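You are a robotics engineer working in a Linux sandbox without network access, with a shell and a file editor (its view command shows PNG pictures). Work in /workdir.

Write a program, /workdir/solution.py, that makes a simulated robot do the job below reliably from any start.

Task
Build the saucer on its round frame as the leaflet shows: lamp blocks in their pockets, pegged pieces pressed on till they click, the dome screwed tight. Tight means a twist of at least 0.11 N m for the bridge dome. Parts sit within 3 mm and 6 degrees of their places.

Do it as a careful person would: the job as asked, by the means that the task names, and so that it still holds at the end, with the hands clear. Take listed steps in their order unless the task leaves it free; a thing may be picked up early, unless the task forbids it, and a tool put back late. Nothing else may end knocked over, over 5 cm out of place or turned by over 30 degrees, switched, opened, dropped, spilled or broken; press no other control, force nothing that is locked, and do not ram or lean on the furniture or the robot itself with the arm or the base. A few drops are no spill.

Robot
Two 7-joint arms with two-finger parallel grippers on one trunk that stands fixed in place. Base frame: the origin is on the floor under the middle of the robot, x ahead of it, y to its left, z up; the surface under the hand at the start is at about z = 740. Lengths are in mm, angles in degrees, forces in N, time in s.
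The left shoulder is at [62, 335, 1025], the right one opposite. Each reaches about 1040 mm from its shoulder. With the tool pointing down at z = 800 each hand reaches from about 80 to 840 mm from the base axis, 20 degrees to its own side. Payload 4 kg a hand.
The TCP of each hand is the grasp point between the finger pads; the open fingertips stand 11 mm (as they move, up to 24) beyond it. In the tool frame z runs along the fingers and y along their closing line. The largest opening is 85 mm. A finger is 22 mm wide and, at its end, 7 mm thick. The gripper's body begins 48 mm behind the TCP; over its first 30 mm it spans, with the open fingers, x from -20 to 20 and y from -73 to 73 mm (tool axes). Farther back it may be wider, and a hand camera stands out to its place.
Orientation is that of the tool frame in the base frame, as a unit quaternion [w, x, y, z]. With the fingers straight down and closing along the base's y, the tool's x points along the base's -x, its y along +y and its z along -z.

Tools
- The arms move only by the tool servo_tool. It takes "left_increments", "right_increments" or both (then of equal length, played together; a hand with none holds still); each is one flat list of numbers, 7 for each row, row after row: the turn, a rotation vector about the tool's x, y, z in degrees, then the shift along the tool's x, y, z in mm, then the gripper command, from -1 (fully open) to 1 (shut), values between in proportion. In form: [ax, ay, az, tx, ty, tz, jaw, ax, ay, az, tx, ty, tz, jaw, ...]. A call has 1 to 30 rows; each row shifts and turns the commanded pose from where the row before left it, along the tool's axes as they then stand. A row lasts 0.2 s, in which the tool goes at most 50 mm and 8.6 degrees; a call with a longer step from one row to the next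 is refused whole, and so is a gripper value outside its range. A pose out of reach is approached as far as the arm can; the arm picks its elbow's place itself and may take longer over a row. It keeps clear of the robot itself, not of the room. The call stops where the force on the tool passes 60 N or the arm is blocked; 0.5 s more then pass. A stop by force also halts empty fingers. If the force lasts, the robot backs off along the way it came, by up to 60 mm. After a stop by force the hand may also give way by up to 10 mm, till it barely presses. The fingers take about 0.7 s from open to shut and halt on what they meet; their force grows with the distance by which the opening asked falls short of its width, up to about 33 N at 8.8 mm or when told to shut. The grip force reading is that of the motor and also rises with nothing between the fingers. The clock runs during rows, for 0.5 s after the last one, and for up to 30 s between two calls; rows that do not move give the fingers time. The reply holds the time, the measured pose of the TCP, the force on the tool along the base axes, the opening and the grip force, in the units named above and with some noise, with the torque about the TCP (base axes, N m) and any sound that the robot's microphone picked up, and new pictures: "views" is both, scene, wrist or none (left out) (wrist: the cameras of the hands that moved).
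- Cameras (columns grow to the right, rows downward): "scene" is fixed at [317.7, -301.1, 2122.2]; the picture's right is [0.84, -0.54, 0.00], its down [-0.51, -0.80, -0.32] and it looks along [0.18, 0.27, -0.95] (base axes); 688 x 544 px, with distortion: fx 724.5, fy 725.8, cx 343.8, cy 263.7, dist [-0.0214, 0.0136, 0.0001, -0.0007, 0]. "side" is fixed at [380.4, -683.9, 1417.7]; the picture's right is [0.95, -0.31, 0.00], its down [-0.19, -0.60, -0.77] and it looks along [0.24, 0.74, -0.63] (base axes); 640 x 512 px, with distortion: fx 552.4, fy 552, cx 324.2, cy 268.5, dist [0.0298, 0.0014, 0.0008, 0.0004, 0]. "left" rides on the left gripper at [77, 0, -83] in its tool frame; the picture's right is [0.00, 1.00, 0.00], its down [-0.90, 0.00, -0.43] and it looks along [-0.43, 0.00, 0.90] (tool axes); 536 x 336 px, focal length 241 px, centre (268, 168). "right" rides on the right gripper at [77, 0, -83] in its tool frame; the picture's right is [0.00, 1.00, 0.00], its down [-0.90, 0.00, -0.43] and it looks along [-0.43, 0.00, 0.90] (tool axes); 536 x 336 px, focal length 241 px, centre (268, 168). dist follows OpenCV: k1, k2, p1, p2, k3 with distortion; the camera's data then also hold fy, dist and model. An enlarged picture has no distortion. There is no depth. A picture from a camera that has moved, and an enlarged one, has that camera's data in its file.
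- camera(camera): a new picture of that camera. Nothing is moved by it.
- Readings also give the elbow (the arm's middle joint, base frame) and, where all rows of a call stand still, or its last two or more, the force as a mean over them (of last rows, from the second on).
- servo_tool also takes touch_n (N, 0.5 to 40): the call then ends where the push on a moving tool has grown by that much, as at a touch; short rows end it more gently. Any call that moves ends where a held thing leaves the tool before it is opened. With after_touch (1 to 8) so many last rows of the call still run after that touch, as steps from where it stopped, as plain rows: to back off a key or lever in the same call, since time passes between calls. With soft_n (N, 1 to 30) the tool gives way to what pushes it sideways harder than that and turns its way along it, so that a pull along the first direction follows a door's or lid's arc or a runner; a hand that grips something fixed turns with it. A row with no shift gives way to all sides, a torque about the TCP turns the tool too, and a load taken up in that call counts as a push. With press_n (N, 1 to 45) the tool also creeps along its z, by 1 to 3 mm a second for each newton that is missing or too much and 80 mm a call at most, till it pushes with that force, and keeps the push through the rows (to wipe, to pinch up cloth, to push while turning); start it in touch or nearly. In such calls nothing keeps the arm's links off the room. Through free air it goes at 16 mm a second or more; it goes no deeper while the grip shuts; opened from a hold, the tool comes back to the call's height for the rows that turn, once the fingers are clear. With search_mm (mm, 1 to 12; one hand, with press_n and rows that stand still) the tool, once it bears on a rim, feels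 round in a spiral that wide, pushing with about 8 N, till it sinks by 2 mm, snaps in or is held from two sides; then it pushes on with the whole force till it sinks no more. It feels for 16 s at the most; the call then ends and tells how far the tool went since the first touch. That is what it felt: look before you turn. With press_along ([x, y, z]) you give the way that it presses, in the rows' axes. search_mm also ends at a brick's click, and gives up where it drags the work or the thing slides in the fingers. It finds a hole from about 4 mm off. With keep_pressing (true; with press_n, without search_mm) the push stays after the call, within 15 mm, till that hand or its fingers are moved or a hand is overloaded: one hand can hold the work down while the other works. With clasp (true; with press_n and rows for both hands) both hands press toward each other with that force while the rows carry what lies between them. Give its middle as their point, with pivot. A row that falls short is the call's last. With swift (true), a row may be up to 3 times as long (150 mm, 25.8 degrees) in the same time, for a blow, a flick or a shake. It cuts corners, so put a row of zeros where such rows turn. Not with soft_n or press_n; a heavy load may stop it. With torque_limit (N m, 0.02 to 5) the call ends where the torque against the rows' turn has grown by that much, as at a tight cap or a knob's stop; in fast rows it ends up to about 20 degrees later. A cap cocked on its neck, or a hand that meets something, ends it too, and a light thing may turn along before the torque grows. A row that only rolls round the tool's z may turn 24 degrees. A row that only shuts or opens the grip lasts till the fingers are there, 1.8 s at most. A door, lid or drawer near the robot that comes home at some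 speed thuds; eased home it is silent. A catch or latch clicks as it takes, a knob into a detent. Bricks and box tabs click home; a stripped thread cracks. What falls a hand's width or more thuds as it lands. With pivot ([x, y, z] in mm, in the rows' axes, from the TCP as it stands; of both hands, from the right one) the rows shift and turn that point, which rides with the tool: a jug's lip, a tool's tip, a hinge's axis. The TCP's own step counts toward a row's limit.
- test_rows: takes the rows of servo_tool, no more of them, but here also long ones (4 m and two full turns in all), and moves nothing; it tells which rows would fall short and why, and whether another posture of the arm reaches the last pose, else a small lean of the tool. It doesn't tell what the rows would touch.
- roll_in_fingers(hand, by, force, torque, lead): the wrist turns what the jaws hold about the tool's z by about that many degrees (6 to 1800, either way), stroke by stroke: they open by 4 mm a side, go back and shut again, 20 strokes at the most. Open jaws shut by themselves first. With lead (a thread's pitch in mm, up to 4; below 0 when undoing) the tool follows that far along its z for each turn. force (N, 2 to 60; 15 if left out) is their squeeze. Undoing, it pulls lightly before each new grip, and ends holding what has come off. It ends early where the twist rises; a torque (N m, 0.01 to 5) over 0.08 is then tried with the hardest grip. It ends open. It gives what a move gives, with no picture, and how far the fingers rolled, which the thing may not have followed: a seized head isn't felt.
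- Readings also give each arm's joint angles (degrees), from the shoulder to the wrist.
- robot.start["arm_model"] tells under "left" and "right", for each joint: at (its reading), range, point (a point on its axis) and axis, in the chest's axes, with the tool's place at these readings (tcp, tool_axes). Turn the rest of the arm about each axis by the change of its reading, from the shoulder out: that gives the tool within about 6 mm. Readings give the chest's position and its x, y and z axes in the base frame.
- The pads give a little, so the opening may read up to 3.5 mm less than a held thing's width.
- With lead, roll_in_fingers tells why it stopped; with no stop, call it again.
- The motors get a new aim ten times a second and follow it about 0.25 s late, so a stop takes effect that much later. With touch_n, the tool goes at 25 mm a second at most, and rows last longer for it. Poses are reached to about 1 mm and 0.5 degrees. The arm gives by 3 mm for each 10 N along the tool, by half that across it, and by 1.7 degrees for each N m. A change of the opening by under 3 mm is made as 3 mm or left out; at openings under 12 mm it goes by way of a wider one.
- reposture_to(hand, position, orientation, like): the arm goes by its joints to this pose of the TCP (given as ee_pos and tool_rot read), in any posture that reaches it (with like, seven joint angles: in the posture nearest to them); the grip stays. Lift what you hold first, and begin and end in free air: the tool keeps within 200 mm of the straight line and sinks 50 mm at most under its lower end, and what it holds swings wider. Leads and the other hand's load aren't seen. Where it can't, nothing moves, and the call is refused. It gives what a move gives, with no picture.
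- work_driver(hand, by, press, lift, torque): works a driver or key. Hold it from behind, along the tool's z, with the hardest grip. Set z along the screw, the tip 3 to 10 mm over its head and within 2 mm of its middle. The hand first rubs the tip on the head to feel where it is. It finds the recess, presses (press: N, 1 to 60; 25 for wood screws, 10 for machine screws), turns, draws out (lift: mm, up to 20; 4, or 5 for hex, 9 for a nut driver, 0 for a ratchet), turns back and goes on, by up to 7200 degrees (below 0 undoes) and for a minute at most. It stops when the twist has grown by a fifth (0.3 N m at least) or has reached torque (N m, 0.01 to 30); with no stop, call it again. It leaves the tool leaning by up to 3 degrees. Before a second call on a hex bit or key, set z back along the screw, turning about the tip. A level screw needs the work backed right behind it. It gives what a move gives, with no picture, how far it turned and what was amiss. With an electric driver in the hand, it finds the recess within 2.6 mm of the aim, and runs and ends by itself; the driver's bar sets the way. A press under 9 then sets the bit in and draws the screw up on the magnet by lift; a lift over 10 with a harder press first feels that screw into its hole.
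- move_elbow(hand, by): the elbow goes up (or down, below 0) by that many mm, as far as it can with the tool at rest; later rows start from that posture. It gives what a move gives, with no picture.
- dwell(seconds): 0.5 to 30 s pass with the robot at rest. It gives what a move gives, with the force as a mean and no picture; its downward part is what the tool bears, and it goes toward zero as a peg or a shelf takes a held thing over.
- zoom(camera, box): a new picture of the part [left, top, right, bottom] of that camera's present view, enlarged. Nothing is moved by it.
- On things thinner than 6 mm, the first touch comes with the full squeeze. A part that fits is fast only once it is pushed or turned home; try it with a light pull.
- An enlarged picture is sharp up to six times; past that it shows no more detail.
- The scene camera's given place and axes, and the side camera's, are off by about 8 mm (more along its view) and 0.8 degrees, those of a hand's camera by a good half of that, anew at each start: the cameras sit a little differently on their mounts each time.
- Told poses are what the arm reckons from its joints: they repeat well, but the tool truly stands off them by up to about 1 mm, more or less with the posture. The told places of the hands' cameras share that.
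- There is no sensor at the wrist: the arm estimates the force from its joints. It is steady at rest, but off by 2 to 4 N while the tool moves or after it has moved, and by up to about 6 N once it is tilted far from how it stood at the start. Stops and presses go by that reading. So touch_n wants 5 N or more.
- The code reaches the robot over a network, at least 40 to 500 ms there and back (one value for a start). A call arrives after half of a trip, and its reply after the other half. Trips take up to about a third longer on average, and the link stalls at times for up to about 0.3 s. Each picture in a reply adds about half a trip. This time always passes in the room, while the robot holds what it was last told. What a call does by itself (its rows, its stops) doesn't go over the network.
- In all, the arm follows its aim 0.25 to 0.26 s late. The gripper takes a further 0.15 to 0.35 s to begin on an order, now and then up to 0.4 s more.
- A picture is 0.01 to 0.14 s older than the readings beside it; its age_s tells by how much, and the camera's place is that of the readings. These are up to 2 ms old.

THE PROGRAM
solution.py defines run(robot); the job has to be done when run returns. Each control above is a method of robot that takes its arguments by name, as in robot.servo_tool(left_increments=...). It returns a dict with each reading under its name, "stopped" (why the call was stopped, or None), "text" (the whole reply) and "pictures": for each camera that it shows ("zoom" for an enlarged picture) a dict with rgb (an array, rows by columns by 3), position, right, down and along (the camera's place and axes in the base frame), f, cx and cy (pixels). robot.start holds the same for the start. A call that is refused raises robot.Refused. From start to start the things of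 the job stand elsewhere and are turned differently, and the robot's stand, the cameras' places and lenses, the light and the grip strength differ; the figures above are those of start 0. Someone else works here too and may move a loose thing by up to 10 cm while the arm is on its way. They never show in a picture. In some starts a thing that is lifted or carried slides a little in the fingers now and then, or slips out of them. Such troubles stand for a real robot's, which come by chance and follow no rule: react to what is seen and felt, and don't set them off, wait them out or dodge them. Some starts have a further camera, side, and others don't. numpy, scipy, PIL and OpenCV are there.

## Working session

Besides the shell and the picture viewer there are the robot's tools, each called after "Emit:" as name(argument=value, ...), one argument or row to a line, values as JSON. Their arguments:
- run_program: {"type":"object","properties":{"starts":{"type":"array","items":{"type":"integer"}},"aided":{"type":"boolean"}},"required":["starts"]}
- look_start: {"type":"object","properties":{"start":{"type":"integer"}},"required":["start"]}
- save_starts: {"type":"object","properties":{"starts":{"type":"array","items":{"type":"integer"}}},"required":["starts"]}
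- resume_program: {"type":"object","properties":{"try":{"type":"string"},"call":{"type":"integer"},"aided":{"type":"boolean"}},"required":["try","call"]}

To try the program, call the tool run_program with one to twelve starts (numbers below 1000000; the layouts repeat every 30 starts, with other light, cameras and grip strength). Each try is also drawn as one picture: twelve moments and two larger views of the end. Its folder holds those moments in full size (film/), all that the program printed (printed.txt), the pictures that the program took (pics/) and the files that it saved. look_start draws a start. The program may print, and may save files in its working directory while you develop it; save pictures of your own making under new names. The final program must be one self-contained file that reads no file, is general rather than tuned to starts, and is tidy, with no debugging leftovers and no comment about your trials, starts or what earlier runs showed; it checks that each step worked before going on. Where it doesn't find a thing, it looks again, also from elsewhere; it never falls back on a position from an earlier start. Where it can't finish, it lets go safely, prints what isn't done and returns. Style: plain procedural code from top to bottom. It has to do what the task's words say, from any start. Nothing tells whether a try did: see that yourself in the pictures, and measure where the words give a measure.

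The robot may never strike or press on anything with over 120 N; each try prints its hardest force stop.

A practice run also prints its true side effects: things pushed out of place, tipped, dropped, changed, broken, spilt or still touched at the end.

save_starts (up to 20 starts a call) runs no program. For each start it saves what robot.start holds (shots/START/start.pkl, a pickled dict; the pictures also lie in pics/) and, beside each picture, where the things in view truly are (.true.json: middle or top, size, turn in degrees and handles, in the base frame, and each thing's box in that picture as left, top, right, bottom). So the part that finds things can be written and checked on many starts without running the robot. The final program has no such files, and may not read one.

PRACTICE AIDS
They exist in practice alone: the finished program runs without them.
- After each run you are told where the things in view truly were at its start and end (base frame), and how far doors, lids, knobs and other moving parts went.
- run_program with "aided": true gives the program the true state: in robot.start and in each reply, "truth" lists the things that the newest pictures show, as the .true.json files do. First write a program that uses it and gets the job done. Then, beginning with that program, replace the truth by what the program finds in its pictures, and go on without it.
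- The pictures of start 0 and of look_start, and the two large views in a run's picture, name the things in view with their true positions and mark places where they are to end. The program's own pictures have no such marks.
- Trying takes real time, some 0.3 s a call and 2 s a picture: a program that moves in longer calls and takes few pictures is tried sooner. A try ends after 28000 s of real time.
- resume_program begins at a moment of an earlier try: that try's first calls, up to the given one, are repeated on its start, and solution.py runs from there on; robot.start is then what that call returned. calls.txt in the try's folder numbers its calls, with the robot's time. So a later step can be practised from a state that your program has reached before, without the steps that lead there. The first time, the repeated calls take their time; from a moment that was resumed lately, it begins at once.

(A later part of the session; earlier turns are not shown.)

Emit:
run_program(
  starts=[11,5],
)

```text
start 11: the program crashed; ended at 585 s after 298 calls; force stops 0; side effects: none; picture: runs/013_start11/film.png
truly, at the start (base frame, mm): window lamp block middle [369.0, 52.0, 746.0], turned 95.0 degrees; window lamp block middle [405.0, 97.0, 756.0], turned -121.0 degrees; window lamp block middle [406.0, 31.0, 756.0], turned 0.0 degrees; window lamp block middle [403.0, -43.0, 756.0], turned 83.0 degrees; window lamp block middle [368.0, -40.0, 752.0], turned -147.0 degrees; window lamp block middle [371.0, -82.0, 753.0], turned -166.0 degrees; bridge tower middle [518.0, -423.0, 765.0], turned 93.0 degrees; red hatch deck panel middle [538.0, 224.0, 757.0], turned -126.0 degrees; yellow hatch deck panel middle [405.0, 360.0, 757.0],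 turned 77.0 degrees; blue hatch deck panel middle [671.0, 380.0, 757.0], turned 55.0 degrees; green hatch deck panel middle [535.0, 397.0, 757.0], turned -159.0 degrees; orange hatch deck panel middle [674.0, 246.0, 757.0], turned 66.0 degrees; black hatch deck panel middle [440.0, 220.0, 757.0], turned -53.0 degrees; purple band hull piece middle [637.0, -205.0, 764.0], turned -155.0 degrees; white band hull piece middle [401.0, -189.0, 764.0], turned 137.0 degrees; teal band hull piece middle [537.0, -205.0, 764.0], turned -22.0 degrees
truly, at the end (base frame, mm): window lamp block middle [369.0, 52.0, 746.0], turned 95.0 degrees; window lamp block middle [405.0, 97.0, 756.0], turned -121.0 degrees; window lamp block middle [406.0, 31.0, 756.0], turned 0.0 degrees; window lamp block middle [403.0, -43.0, 756.0], turned 83.0 degrees; window lamp block middle [366.0, -40.0, 751.0], turned -145.0 degrees; window lamp block middle [371.0, -81.0, 753.0], turned -167.0 degrees; bridge tower middle [518.0, -424.0, 765.0], turned 93.0 degrees; red hatch deck panel middle [640.0, 72.0, 765.0], turned -90.0 degrees; yellow hatch deck panel middle [558.0, 99.0, 765.0], turned -90.0 degrees; blue hatch deck panel middle [491.0, 59.0, 766.0], turned -90.0 degrees; green hatch deck panel middle [533.0, 398.0, 757.0], turned -159.0 degrees; orange hatch deck panel middle [560.0, -78.0, 765.0], turned -90.0 degrees; black hatch deck panel middle [641.0, -51.0, 765.0], turned -90.0 degrees; purple band hull piece middle [584.0, 49.0, 772.0], turned -90.0 degrees; white band hull piece middle [526.0, 10.0, 772.0], turned -90.0 degrees; teal band hull piece middle [585.0, -28.0, 772.0], turned -90.0 degrees
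 0.13]
    align 0.86 0.83 frame [0.24, -0.3, -0.21] miss [0.49, 0.0, 17.95] [-0.01, -0.27, -0.02]
   touch stopped in row 5 (ri off [ 0.4  0.2 13.5] F [-1.9 -0.8  0. ] gap 45.2 t 503.9 []
   search stopped in row 5 (ri off [ 0.3  0.4 -0.7] F [-0.5 -2.   1.9] gap 45.2 t 508.1 ['the right tool went since the first touch: [-0.1, 0.4, -5.5]', 'heard: snap']
   unload stopped in row 5 (ri off [ 0.3  0.4 -0.7] F [-0.5 -2.   1.9] gap 45.2 t 508.1 ['the right tool went since the first touch: [-0.1, 0.4, -5.5]', 'heard: snap']
   open  off [ 0.4  0.5 -1. ] F [ 0.1 -1.2  0.7] gap 51.3 t 509.5 []
   up  off [ 0.   0.5 -0.2] F [-0.6 -1.1  0.7] gap 51.7 t 510.8 []
    placed 0.9 0.85 [0.07, -0.06, -0.17] [-0.32, 0.26, 0.02] 0.22
wedge 512.6
    inspect wedge [0.85, 0.85, 0.54, 0.54, 0.53, 0.49] [432.55, -334.73, 771.4] 0.88
    pregrasp right 11.57 42 0.84 [-0.19, 0.78, 0.32]
    down True None [-2.6, -0.5, 1.1]
    gap 25.8 26 26.6 [-2.7, -0.3, 1.1]
    lifted 25.8 0.76 [0.13, -0.03, 0.62] [0.01, 0.06, -0.17]
    align 0.68 0.9 frame [-0.09, 0.07, 0.1] miss [-0.33, -0.19, 42.84] [0.13, 1.16, 0.33]
    align 0.73 0.88 frame [0.07, -0.0, -0.08] miss [0.61, -0.01, 31.88] [0.02, -0.47, 0.01]
   touch stopped in row 18 (r off [1.7 0.4 5.2] F [-1.9 -0.6  2. ] gap 25.8 t 541.4 []
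   search stopped in row 5 (ri off [ 1.   0.6 -0.3] F [-2.2 -0.4  2.4] gap 25.8 t 550.2 ['the right tool went since the first touch: [-1.0, 0.5, -5.3]', 'heard: snap']
   unload stopped in row 5 (ri off [ 1.   0.6 -0.3] F [-2.2 -0.4  2.4] gap 25.8 t 550.2 ['the right tool went since the first touch: [-1.0, 0.5, -5.3]', 'heard: snap']
   open  off [ 1.2  0.8 -1.2] F [-1.8 -0.7  1.1] gap 31.9 t 551.8 []
   up  off [0.  0.6 0. ] F [-1.8 -0.8  0.6] gap 31.9 t 553.3 []
    placed 0.75 0.89 [-0.2, 0.06, -0.17] [0.41, 0.03, 0.07] 0.3
tower 555.2
no way
dome 555.2
    inspect dome [0.69, 0.69, 0.26] [747.74, -304.8, 745.29] 6.28
no way 2
beacon 575.5
Traceback (most recent call last):
  File "solution.py", line 1434, in run
    do('beacon', seat_of('beacon'), 11)
    ~~^^^^^^^^^^^^^^^^^^^^^^^^^^^^^^^^^
  File "solution.py", line 1395, in do
    views = inspect(thing, hand, 180)
  File "solution.py", line 1277, in inspect
    raise Failed("lost " + thing["name"])
<run_path>.Failed: lost beacon

start 5: the program ran to its end; ended at 711 s after 339 calls; force stops 0; side effects: none; picture: runs/013_start5/film.png
truly, at the start (base frame, mm): window lamp block middle [391.0, -42.0, 756.0], turned 8.0 degrees; window lamp block middle [371.0, -102.0, 753.0], turned -23.0 degrees; window lamp block middle [364.0, 70.0, 744.0], turned -18.0 degrees; window lamp block middle [412.0, 128.0, 756.0], turned 63.0 degrees; window lamp block middle [406.0, -3.0, 756.0], turned 0.0 degrees; window lamp block middle [366.0, 4.0, 744.0], turned 85.0 degrees; bridge tower middle [425.0, -320.0, 768.0], turned -179.0 degrees; red hatch deck panel middle [538.0, 274.0, 757.0], turned -126.0 degrees; yellow hatch deck panel middle [435.0, 413.0, 757.0], turned 178.0 degrees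; blue hatch deck panel middle [665.0, 418.0, 757.0], turned -39.0 degrees; green hatch deck panel middle [536.0, 418.0, 757.0], turned 64.0 degrees; orange hatch deck panel middle [688.0, 284.0, 757.0], turned -65.0 degrees; black hatch deck panel middle [440.0, 270.0, 757.0], turned -53.0 degrees; purple band hull piece middle [676.0, -140.0, 764.0], turned 119.0 degrees; white band hull piece middle [439.0, -155.0, 764.0], turned 87.0 degrees; teal band hull piece middle [537.0, -155.0, 764.0], turned -22.0 degrees
truly, at the end (base frame, mm): window lamp block middle [391.0, -42.0, 756.0], turned 8.0 degrees; window lamp block middle [371.0, -102.0, 753.0], turned -23.0 degrees; window lamp block middle [364.0, 70.0, 744.0], turned -18.0 degrees; window lamp block middle [412.0, 128.0, 756.0], turned 63.0 degrees; window lamp block middle [643.0, 120.0, 759.0], turned -50.0 degrees; window lamp block middle [366.0, 4.0, 744.0], turned 85.0 degrees; bridge tower middle [425.0, -320.0, 768.0], turned -179.0 degrees; red hatch deck panel middle [642.0, 121.0, 766.0], turned -90.0 degrees; yellow hatch deck panel middle [559.0, 148.0, 766.0], turned -90.0 degrees; blue hatch deck panel middle [492.0, 108.0, 765.0], turned -90.0 degrees; green hatch deck panel middle [492.0, 11.0, 765.0], turned -90.0 degrees; orange hatch deck panel middle [560.0, -28.0, 765.0], turned -90.0 degrees; black hatch deck panel middle [641.0, -2.0, 765.0], turned -90.0 degrees; purple band hull piece middle [586.0, 98.0, 772.0], turned -90.0 degrees; white band hull piece middle [527.0, 60.0, 772.0], turned -90.0 degrees; teal band hull piece middle [586.0, 21.0, 772.0], turned -90.0 degrees
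5 (ri off [ 1.1 -0.2 -1.1] F [-0.7  0.   0. ] gap 45.2 t 570.9 ['the right tool went since the first touch: [0.1, 0.1, -5.2]', 'heard: snap']
   open  off [ 1.  -0.1 -1.9] F [-1.2 -0.7 -0.5] gap 51.3 t 572.7 []
   up  off [ 0.2  0.5 -0.4] F [-0.1 -1.1  0.8] gap 51.3 t 574.2 []
    placed 0.94 0.88 [-0.13, -0.3, -0.35] [-0.48, 0.74, -0.03] 0.11
wedge 576.1
    inspect wedge [0.92, 0.91, 0.63, 0.59, 0.58, 0.56] [533.26, -383.03, 767.65] 8.05
    pregrasp right 13.72 42 0.83 [0.37, -0.12, 0.41]
    down True None [-0.3, -0.3, -0.3]
    gap 25.8 26 30.9 [0.9, -0.4, 2.6]
    lifted 25.8 0.77 [0.79, 0.02, 0.19] [-0.15, 0.65, -0.06]
    align 0.84 0.9 frame [0.19, -0.28, -0.09] miss [-0.3, -0.17, 43.06] [0.18, 0.14, 0.05]
    align 0.82 0.88 frame [0.17, 0.09, -0.08] miss [0.17, -0.06, 32.44] [0.22, 0.26, -0.11]
   touch stopped in row 18 (r off [0.7 0.1 5.7] F [-0.8  0.5  1. ] gap 25.8 t 615.3 []
   search  off [2.6 1.  1.4] F [0.9 0.5 9. ] gap 25.8 t 632.6 ['the right tool went since the first touch: [1.8, 0.8, -4.0]']
   unload  off [2.5 0.9 1.7] F [4.  1.9 1.8] gap 25.8 t 636.8 []
   open  off [2.5 0.9 1.8] F [-1.2 -1.   0.3] gap 31.9 t 639.1 []
   up  off [-2.4 -0.5 -2.1] F [-1.4 -0.3 -0.3] gap 31.9 t 640.7 []
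    placed 0.78 0.87 [1.16, -0.24, 1.76] [-0.81, -3.5, -0.16] 0.22
tower 642.8
no way
dome 642.8
no way
beacon 642.8
    inspect beacon [0.64, 0.64, 0.25] [736.54, -242.13, 746.76] 4.01
    pregrasp right 19.71 29.6 0.56 [0.2, 0.22, 0.0]
    down True None [-2.4, -1.3, -1.4]
    gap 13.7 13.6 30.4 [-2.5, -0.8, -0.5]
    lifted 13.7 0.53 [-0.11, 0.19, -0.05] [-0.09, 0.05, -0.01]
    align 0.64 0.8 frame [-0.27, -0.15, -0.24] miss [0.35, 0.01, 22.8] [0.04, -0.03, 0.0]
    align 0.67 0.78 frame [0.03, -0.16, -0.12] miss [0.75, 0.75, 13.37] [0.21, -0.15, 0.0]
    align 0.67 0.78 frame [-0.1, 0.13, -0.2] miss [0.69, 0.78, 13.3] [0.31, -0.3, 0.0]
   touch stopped in row 5 (ri off [-0.1 -0.  13.1] F [ 0.1 -0.1  2.4] gap 13.7 t 695.8 []
   search stopped in row 5 (ri off [-7.2 -2.8 -1.7] F [1.8 0.9 2.5] gap 13.3 t 705.3 ['the right tool went since the first touch: [-6.7, -2.7, -14.5]', 'heard: snap']
   unload stopped in row 5 (ri off [-7.2 -2.8 -1.7] F [1.8 0.9 2.5] gap 13.3 t 705.3 ['the right tool went since the first touch: [-6.7, -2.7, -14.5]', 'heard: snap']
   open  off [-6.4 -3.2 -2.2] F [0.1 0.  0. ] gap 20.1 t 707.0 []
   up  off [ 0.7 -0.3 -0.6] F [-1.3 -0.2  0. ] gap 20.1 t 708.6 []
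    placed 0.38 0.78 [-3.19, 0.93, 3.04] [1.22, -0.45, -0.4] 0.04
```

```bash
cd /workdir && ls && wc -l src/*.py dev/*.py
```

```text
dev
pics
runs
shots
solution.py
src
start0
v
    99 src/10_geom.py
   109 src/20_arm.py
   126 src/30_move.py
    56 src/40_cam.py
   231 src/50_shapes.py
    21 src/55_gripper.py
   135 src/60_fit.py
   217 src/65_search.py
   146 src/70_survey.py
   101 src/75_plan.py
   129 src/80_handle.py
    70 dev/ba.py
    77 dev/base.py
    23 dev/f1.py
    21 dev/f2.py
    17 dev/f3.py
    26 dev/f4.py
    52 dev/f5.py
    44 dev/fitlib.py
     5 dev/geo.py
    31 dev/kin.py
    43 dev/lib.py
     5 dev/m1.py
    12 dev/main_a.py
    53 dev/main_b.py
    16 dev/main_survey.py
    14 dev/ortho.py
    19 dev/sh.py
     9 dev/t1.py
    16 dev/t2.py
    26 dev/t3.py
    12 dev/t4.py
    10 dev/t5.py
    15 dev/t6.py
    11 dev/tile.py
  1997 total
```

```bash
cd /workdir && cat src/10_geom.py src/20_arm.py src/30_move.py src/40_cam.py
```

```text
"""Builds the saucer model on its frame, in the order of the leaflet.

Every part is found and measured with the hand cameras by fitting its edges.  Poses are 4 x 4
matrices in the base frame; lengths are in mm, angles in degrees.
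"""
import cv2
import numpy as np
from scipy import ndimage
from scipy.spatial import cKDTree
from scipy.spatial.transform import Rotation

HANDS = ("left", "right")
UP = np.array([0.0, 0.0, 1.0])
S = {}  # all that is known about the robot and the table in this run


class Failed(Exception):
    """A step that did not work."""


# ---------------------------------------------------------------- poses

def unit(v):
    return np.asarray(v, float) / max(np.linalg.norm(v), 1e-9)


def turn(vector):
    """The pose that turns by a rotation vector."""
    T = np.eye(4)
    T[:3, :3] = cv2.Rodrigues(np.radians(np.asarray(vector, float)))[0]
    return T


def yaw(angle):
    return turn([0, 0, angle])


def shift(x, y=None, z=None):
    T = np.eye(4)
    T[:3, 3] = x if y is None else (x, y, z)
    return T


def inv(T):
    I = np.eye(4)
    I[:3, :3] = T[:3, :3].T
    I[:3, 3] = -T[:3, :3].T @ T[:3, 3]
    return I


def apply(T, points):
    return np.asarray(points, float) @ T[:3, :3].T + T[:3, 3]


def placed(T, position):
    """The orientation of T at another position."""
    T = T.copy()
    T[:3, 3] = position
    return T


def about(point, vector):
    """The motion that turns by a rotation vector about a point."""
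    return shift(point) @ turn(vector) @ shift(-np.asarray(point, float))


def rotvec(T):
    return Rotation.from_matrix(T[:3, :3]).as_rotvec(degrees=True)


def angle_between(a, b):
    return np.degrees(np.arctan2(np.linalg.norm(np.cross(a, b)), np.dot(a, b)))


def heading(v):
    return np.degrees(np.arctan2(v[1], v[0]))


def wrap(angle, period=360):
    return (angle + period / 2) % period - period / 2


def polar(r, angle, z=0.0):
    r, angle, z = np.broadcast_arrays(r, np.radians(angle), z)
    return np.stack([r * np.cos(angle), r * np.sin(angle), z], -1).astype(float)


def blend(A, B, share):
    """The pose that lies a share of the way from A to B."""
    return placed(A @ turn(share * rotvec(inv(A) @ B)), A[:3, 3] + share * (B[:3, 3] - A[:3, 3]))


def distance(A, B):
    """How far apart two poses are, in mm and in degrees."""
    return np.linalg.norm(A[:3, 3] - B[:3, 3]), np.linalg.norm(rotvec(inv(A) @ B))


DOWN = turn([0, 180, 0])  # fingers down, camera towards the robot


# ---------------------------------------------------------------- arm model

def joints(hand):
    return np.array(S["reply"][hand + "_joint angles"], float)


def forward(hand, q):
    """The tool pose at joint angles q, with a point on each joint and its axis."""
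    model = S["arms"][hand]
    T, points, axes = S["chest"], [], []
    for point, axis, angle in zip(model["point"], model["axis"], q - model["at"]):
        points.append(T[:3, :3] @ point + T[:3, 3])
        axes.append(T[:3, :3] @ axis)
        step = turn(axis * angle)
        step[:3, 3] = point - step[:3, :3] @ point
        T = T @ step
    return T @ model["tool"], np.array(points), np.array(axes)


def elbow_lean(hand, points):
    """How far the elbow leans outwards from the top of its circle."""
    along = unit(points[5] - points[1])
    top = unit(UP - along * along[2])
    out = np.cross(top, along) * (1 if hand == "left" else -1)
    return np.degrees(np.arctan2((points[3] - points[1]) @ out, (points[3] - points[1]) @ top))


def joint_step(hand, q, goal, lean=None):
    """One least-squares step of the joints towards a pose, and the miss before it."""
    T, points, axes = forward(hand, q)
    error = np.r_[(goal[:3, 3] - T[:3, 3]) / 1000, np.radians(rotvec(goal @ inv(T)))]
    J = np.r_[np.cross(axes, (T[:3, 3] - points) / 1000).T, axes.T]
    step = np.degrees(J.T @ np.linalg.solve(J @ J.T + 1e-5 * np.eye(6), error))
    if lean is not None:
        free = np.linalg.svd(J)[2][-1]
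        now = elbow_lean(hand, points)
        rate = elbow_lean(hand, forward(hand, q + free)[1]) - now
        step = step + free * np.clip((lean - now) * rate / (rate ** 2 + 0.02), -15, 15)
    return q + step * min(1, 25 / max(np.abs(step).max(), 1e-9)), np.linalg.norm(error)


def joint_room(hand, q):
    """The smallest distance of a joint from the end of its range."""
    low, high = S["arms"][hand]["range"].T
    return min((q - low).min(), (high - q).min(), q[3] - 8)


def within_reach(hand, T, spare=0):
    wrist = T[:3, 3] - S["arms"][hand]["hand_length"] * T[:3, 2]
    span = np.linalg.norm(wrist - S["arms"][hand]["shoulder"])
    return 265 < span < S["arms"][hand]["length"] - 5 - spare


def posture(hand, T, lean=12):
    """Joint angles with the elbow up that put the tool at T, or None."""
    if not within_reach(hand, T):
        return None
    arm = S["arms"][hand]
    wrist = T[:3, 3] - arm["hand_length"] * T[:3, 2]
    q = np.array([0.0, 35, 0, 75, 0, 65, 0])
    side = forward(hand, q)[2][0, 2]
    q[0] = side * heading(wrist - arm["shoulder"])
    now, _, axes = forward(hand, q)
    q[6] = rotvec(T @ inv(now)) @ axes[6]
    for _ in range(25):
        before = q
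        q, miss = joint_step(hand, q, T, lean)
        if miss < 1e-3 and np.abs(q - before).max() < 0.5:
            q[6] = wrap(q[6])
            return q
    return None


def follow(hand, q, poses):
    """The joint angles after the tool has gone through the poses, and the least room on the way."""
    room, start = joint_room(hand, q), forward(hand, q)[0]
    for goal in poses:
        mm, degrees = distance(start, goal)
        count = int(max(mm / 60, degrees / 20)) + 1
        for share in np.arange(1, count + 1) / count:
            T = blend(start, goal, share)
            if not within_reach(hand, T):
                return q, -90.0
            for _ in range(4):
                q, miss = joint_step(hand, q, T)
                if miss < 0.01:
                    break
            room = min(room, joint_room(hand, q))
        start = goal
    return q, room


def read_arms(start):
    S["chest"] = shift(start["chest position"])
    S["chest"][:3, :3] = np.array(start["chest axes"]).T
    S["arms"] = {}
    for hand in HANDS:
        told = start["arm_model"][hand]
        arm = {key: np.array(told[key], float) for key in ("at", "range", "point")}
        arm["axis"] = np.array([unit(axis) for axis in told["axis"]])
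        arm["tool"] = shift(told["tcp"])
        arm["tool"][:3, :3] = Rotation.from_matrix(np.array(told["tool_axes"]).T).as_matrix()
        shoulder, elbow, wrist = arm["point"][[1, 3, 5]]
        arm["shoulder"] = apply(S["chest"], shoulder)
        arm["length"] = np.linalg.norm(elbow - shoulder) + np.linalg.norm(wrist - elbow)
        arm["hand_length"] = np.linalg.norm(told["tcp"] - wrist)
        S["arms"][hand] = arm


# ---------------------------------------------------------------- moving

def tool(hand):
    """The measured pose of a hand's TCP."""
    w, x, y, z = S["reply"][hand + "_tool_rot"]
    T = shift(S["reply"][hand + "_ee_pos"])
    T[:3, :3] = Rotation.from_quat([x, y, z, w]).as_matrix()
    return T


def gap(hand):
    return S["reply"][hand + "_finger_gap"]


def force(hand):
    return np.array(S["reply"][hand + "_ft_force"], float)


def call(name, **arguments):
    """Runs a control of the robot and keeps its readings."""
    reply = getattr(S["robot"], name)(**arguments)
    S["reply"] = {**S["reply"], **reply}
    return reply


def send(hand, rows, **options):
    """Plays rows of (turn, shift) with the present opening.  Returns the last reply."""
    jaw = float(np.clip(1 - S["opening"][hand] / 42.5, -1, 1))
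    for first in range(0, len(rows), 30):
        flat = [float(v) for row in rows[first:first + 30] for v in (*row, jaw)]
        reply = call("servo_tool", **{hand + "_increments": flat}, views="none", **options)
        if reply["stopped"]:
            break
    return reply


def still(count):
    return [np.zeros(6)] * count


def move(hand, poses, step=45.0, rest=0, opening=None, **options):
    """Takes the tool straight through the poses.  Tells whether it got to the last one."""
    if opening is not None:
        S["opening"][hand] = opening
    rows, start = [], S["aim"][hand]
    for goal in poses:
        mm, degrees = distance(start, goal)
        count = int(max(mm / step, degrees / min(8.0, step / 3))) + 1
        stops = [blend(start, goal, i / count) for i in range(count + 1)]
        rows += [np.r_[rotvec(D), D[:3, 3]] for D in (inv(a) @ b for a, b in zip(stops, stops[1:]))]
        start = goal
    reply = send(hand, rows + still(rest), **options)
    mm, degrees = distance(tool(hand), start)
    arrived = not reply["stopped"] and mm < 4 and degrees < 2
    S["aim"][hand] = start if arrived else tool(hand)
    return arrived


def routes(start, goal):
    """The two ways round from one tool pose to another, each as a list of poses."""
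    lean_a, lean_b = (turn(unit(np.cross(-UP, T[:3, 2])) * angle_between(-UP, T[:3, 2])) for T in (start, goal))
    from_yaw, to_yaw = (heading((inv(L) @ T)[:3, 0]) for L, T in ((lean_a, start), (lean_b, goal)))
    short = wrap(to_yaw - from_yaw)
    for angle in (short, short - np.copysign(360, short)):
        count = int(abs(angle) / 60) + 1
        yield [placed(blend(lean_a, lean_b, s) @ yaw(s * angle) @ inv(lean_a) @ start,
                      start[:3, 3] + s * (goal[:3, 3] - start[:3, 3]))
               for s in np.arange(1, count + 1) / count]


def best_route(hand, q, start, goal):
    """The route that keeps the joints in their ranges: its poses, the last joint angles, the room."""
    best = None
    for poses in routes(start, goal):
        end, room = follow(hand, q, poses)
        if best is None or room > best[2] + 1:
            best = poses, end, room
        if room > 12:
            break
    return best


def raise_elbow(hand):
    """Brings the elbow back towards the top of its circle where it has wandered off."""
    points = forward(hand, joints(hand))[1]
    lean = elbow_lean(hand, points)
    if abs(lean - 8) > 22:
        along = unit(points[5] - points[1])
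        radius = np.linalg.norm(np.cross(points[3] - points[1], along)) * np.hypot(*along[:2])
        rise = radius * (np.cos(np.radians(12 if lean > 0 else 3)) - np.cos(np.radians(lean)))
        if rise > 4:
            call("move_elbow", hand=hand, by=float(rise))


def travel(hand, goal, height=0.0, **options):
    """Goes to a pose in free air, crossing the table no lower than the given height."""
    start = S["aim"][hand]
    lifted = [placed(T, [*T[:2, 3], max(T[2, 3], height)]) for T in (start, goal)]
    q = follow(hand, joints(hand), lifted[:1])[0]
    poses, _, room = best_route(hand, q, *lifted)
    wanted = posture(hand, lifted[1])
    if room < 2 and wanted is not None:
        return reposture(hand, goal) and move(hand, [goal], **options)
    return move(hand, lifted[:1] + poses + [goal], **options)


def reposture(hand, goal):
    """Swings the arm by its joints to its usual posture, well above a pose."""
    here = S["aim"][hand]
    move(hand, [placed(here, [*here[:2, 3], max(here[2, 3], S["table"] + 200)])])
    above = placed(goal, [*goal[:2, 3], max(goal[2, 3], S["table"] + 200)])
    for _ in range(8):
        q = posture(hand, above)
        if q is not None:
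            x, y, z, w = Rotation.from_matrix(above[:3, :3]).as_quat()
            try:
                call("reposture_to", hand=hand, position=above[:3, 3].tolist(),
                     orientation=[float(w), float(x), float(y), float(z)], like=np.clip(q, -174, 174).tolist())
            except S["robot"].Refused:
                return False
            S["aim"][hand] = tool(hand)
            return True
        above = shift(-15 * unit(above[:3, 3] - S["arms"][hand]["shoulder"])) @ above
    return False


# ---------------------------------------------------------------- cameras

MOUNT = shift(77, 0, -83) @ turn([0, -25.5, 0]) @ yaw(90)  # a hand camera in its tool frame
WIDTH, HEIGHT, FOCAL = 536, 336, 240.7


def camera_pose(view):
    return view["tool"] @ S["mount"][view["hand"]]


def project(view, points):
    """The pixels of points in the base frame."""
    d = apply(inv(camera_pose(view)), points)
    return view["centre"] + view["f"] * d[..., :2] / np.maximum(d[..., 2:], 1)


def picture(hand, box):
    """An enlarged picture of a part of a hand camera's view."""
    shot = S["robot"].zoom(camera=hand, box=[float(v) for v in box])["pictures"]["zoom"]
    told = shift(shot["position"])
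    told[:3, :3] = Rotation.from_matrix(np.stack([shot["right"], shot["down"], shot["along"]], 1)).as_matrix()
    return {"hand": hand, "tool": told @ inv(MOUNT), "read": tool(hand), "gap": gap(hand), "rgb": shot["rgb"],
            "f": shot["f"], "centre": np.array([shot["cx"], shot["cy"]]) - 0.5}


def picture_of(hand, points, margin):
    """A picture that takes in some points and a margin around them, as far as the camera's view allows."""
    size = np.array([WIDTH, HEIGHT])
    whole = {"hand": hand, "tool": tool(hand), "f": FOCAL, "centre": size / 2}
    pixels = project(whole, points)
    spare = margin * FOCAL / np.linalg.norm(np.mean(points, 0) - camera_pose(whole)[:3, 3])
    low, high = np.clip(pixels.min(0) - spare, 0, size), np.clip(pixels.max(0) + spare, 0, size)
    extent = size * np.clip(((high - low) / size).max(), 0.17, 1)
    corner = np.clip((low + high - extent) / 2, 0, size - extent)
    return picture(hand, np.round([*corner, *(corner + extent)]))


def looking(point, distance, facing, lean=25.5):
    """The tool pose whose camera has a point a little above the middle of its view.

    With the usual lean the camera looks straight down; facing is the tool's yaw.
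    """
    T = yaw(facing) @ turn([0, lean, 0]) @ DOWN
    sight = (T @ MOUNT)[:3, :3] @ unit([0, -0.12, 1])
    return placed(T @ MOUNT, point - distance * sight) @ inv(MOUNT)


def leaned_into_reach(hand, T, point, most=45):
    """A tool pose tipped about a point towards the shoulder, or away from it, until the arm gets there."""
    axis = unit(np.cross(UP, S["arms"][hand]["shoulder"] - T[:3, 3]))
    for angle in sorted(range(-most, most + 1, 3), key=abs):
        tipped = about(point, angle * axis) @ T
        if within_reach(hand, tipped, 12):
            return tipped
    return T
```

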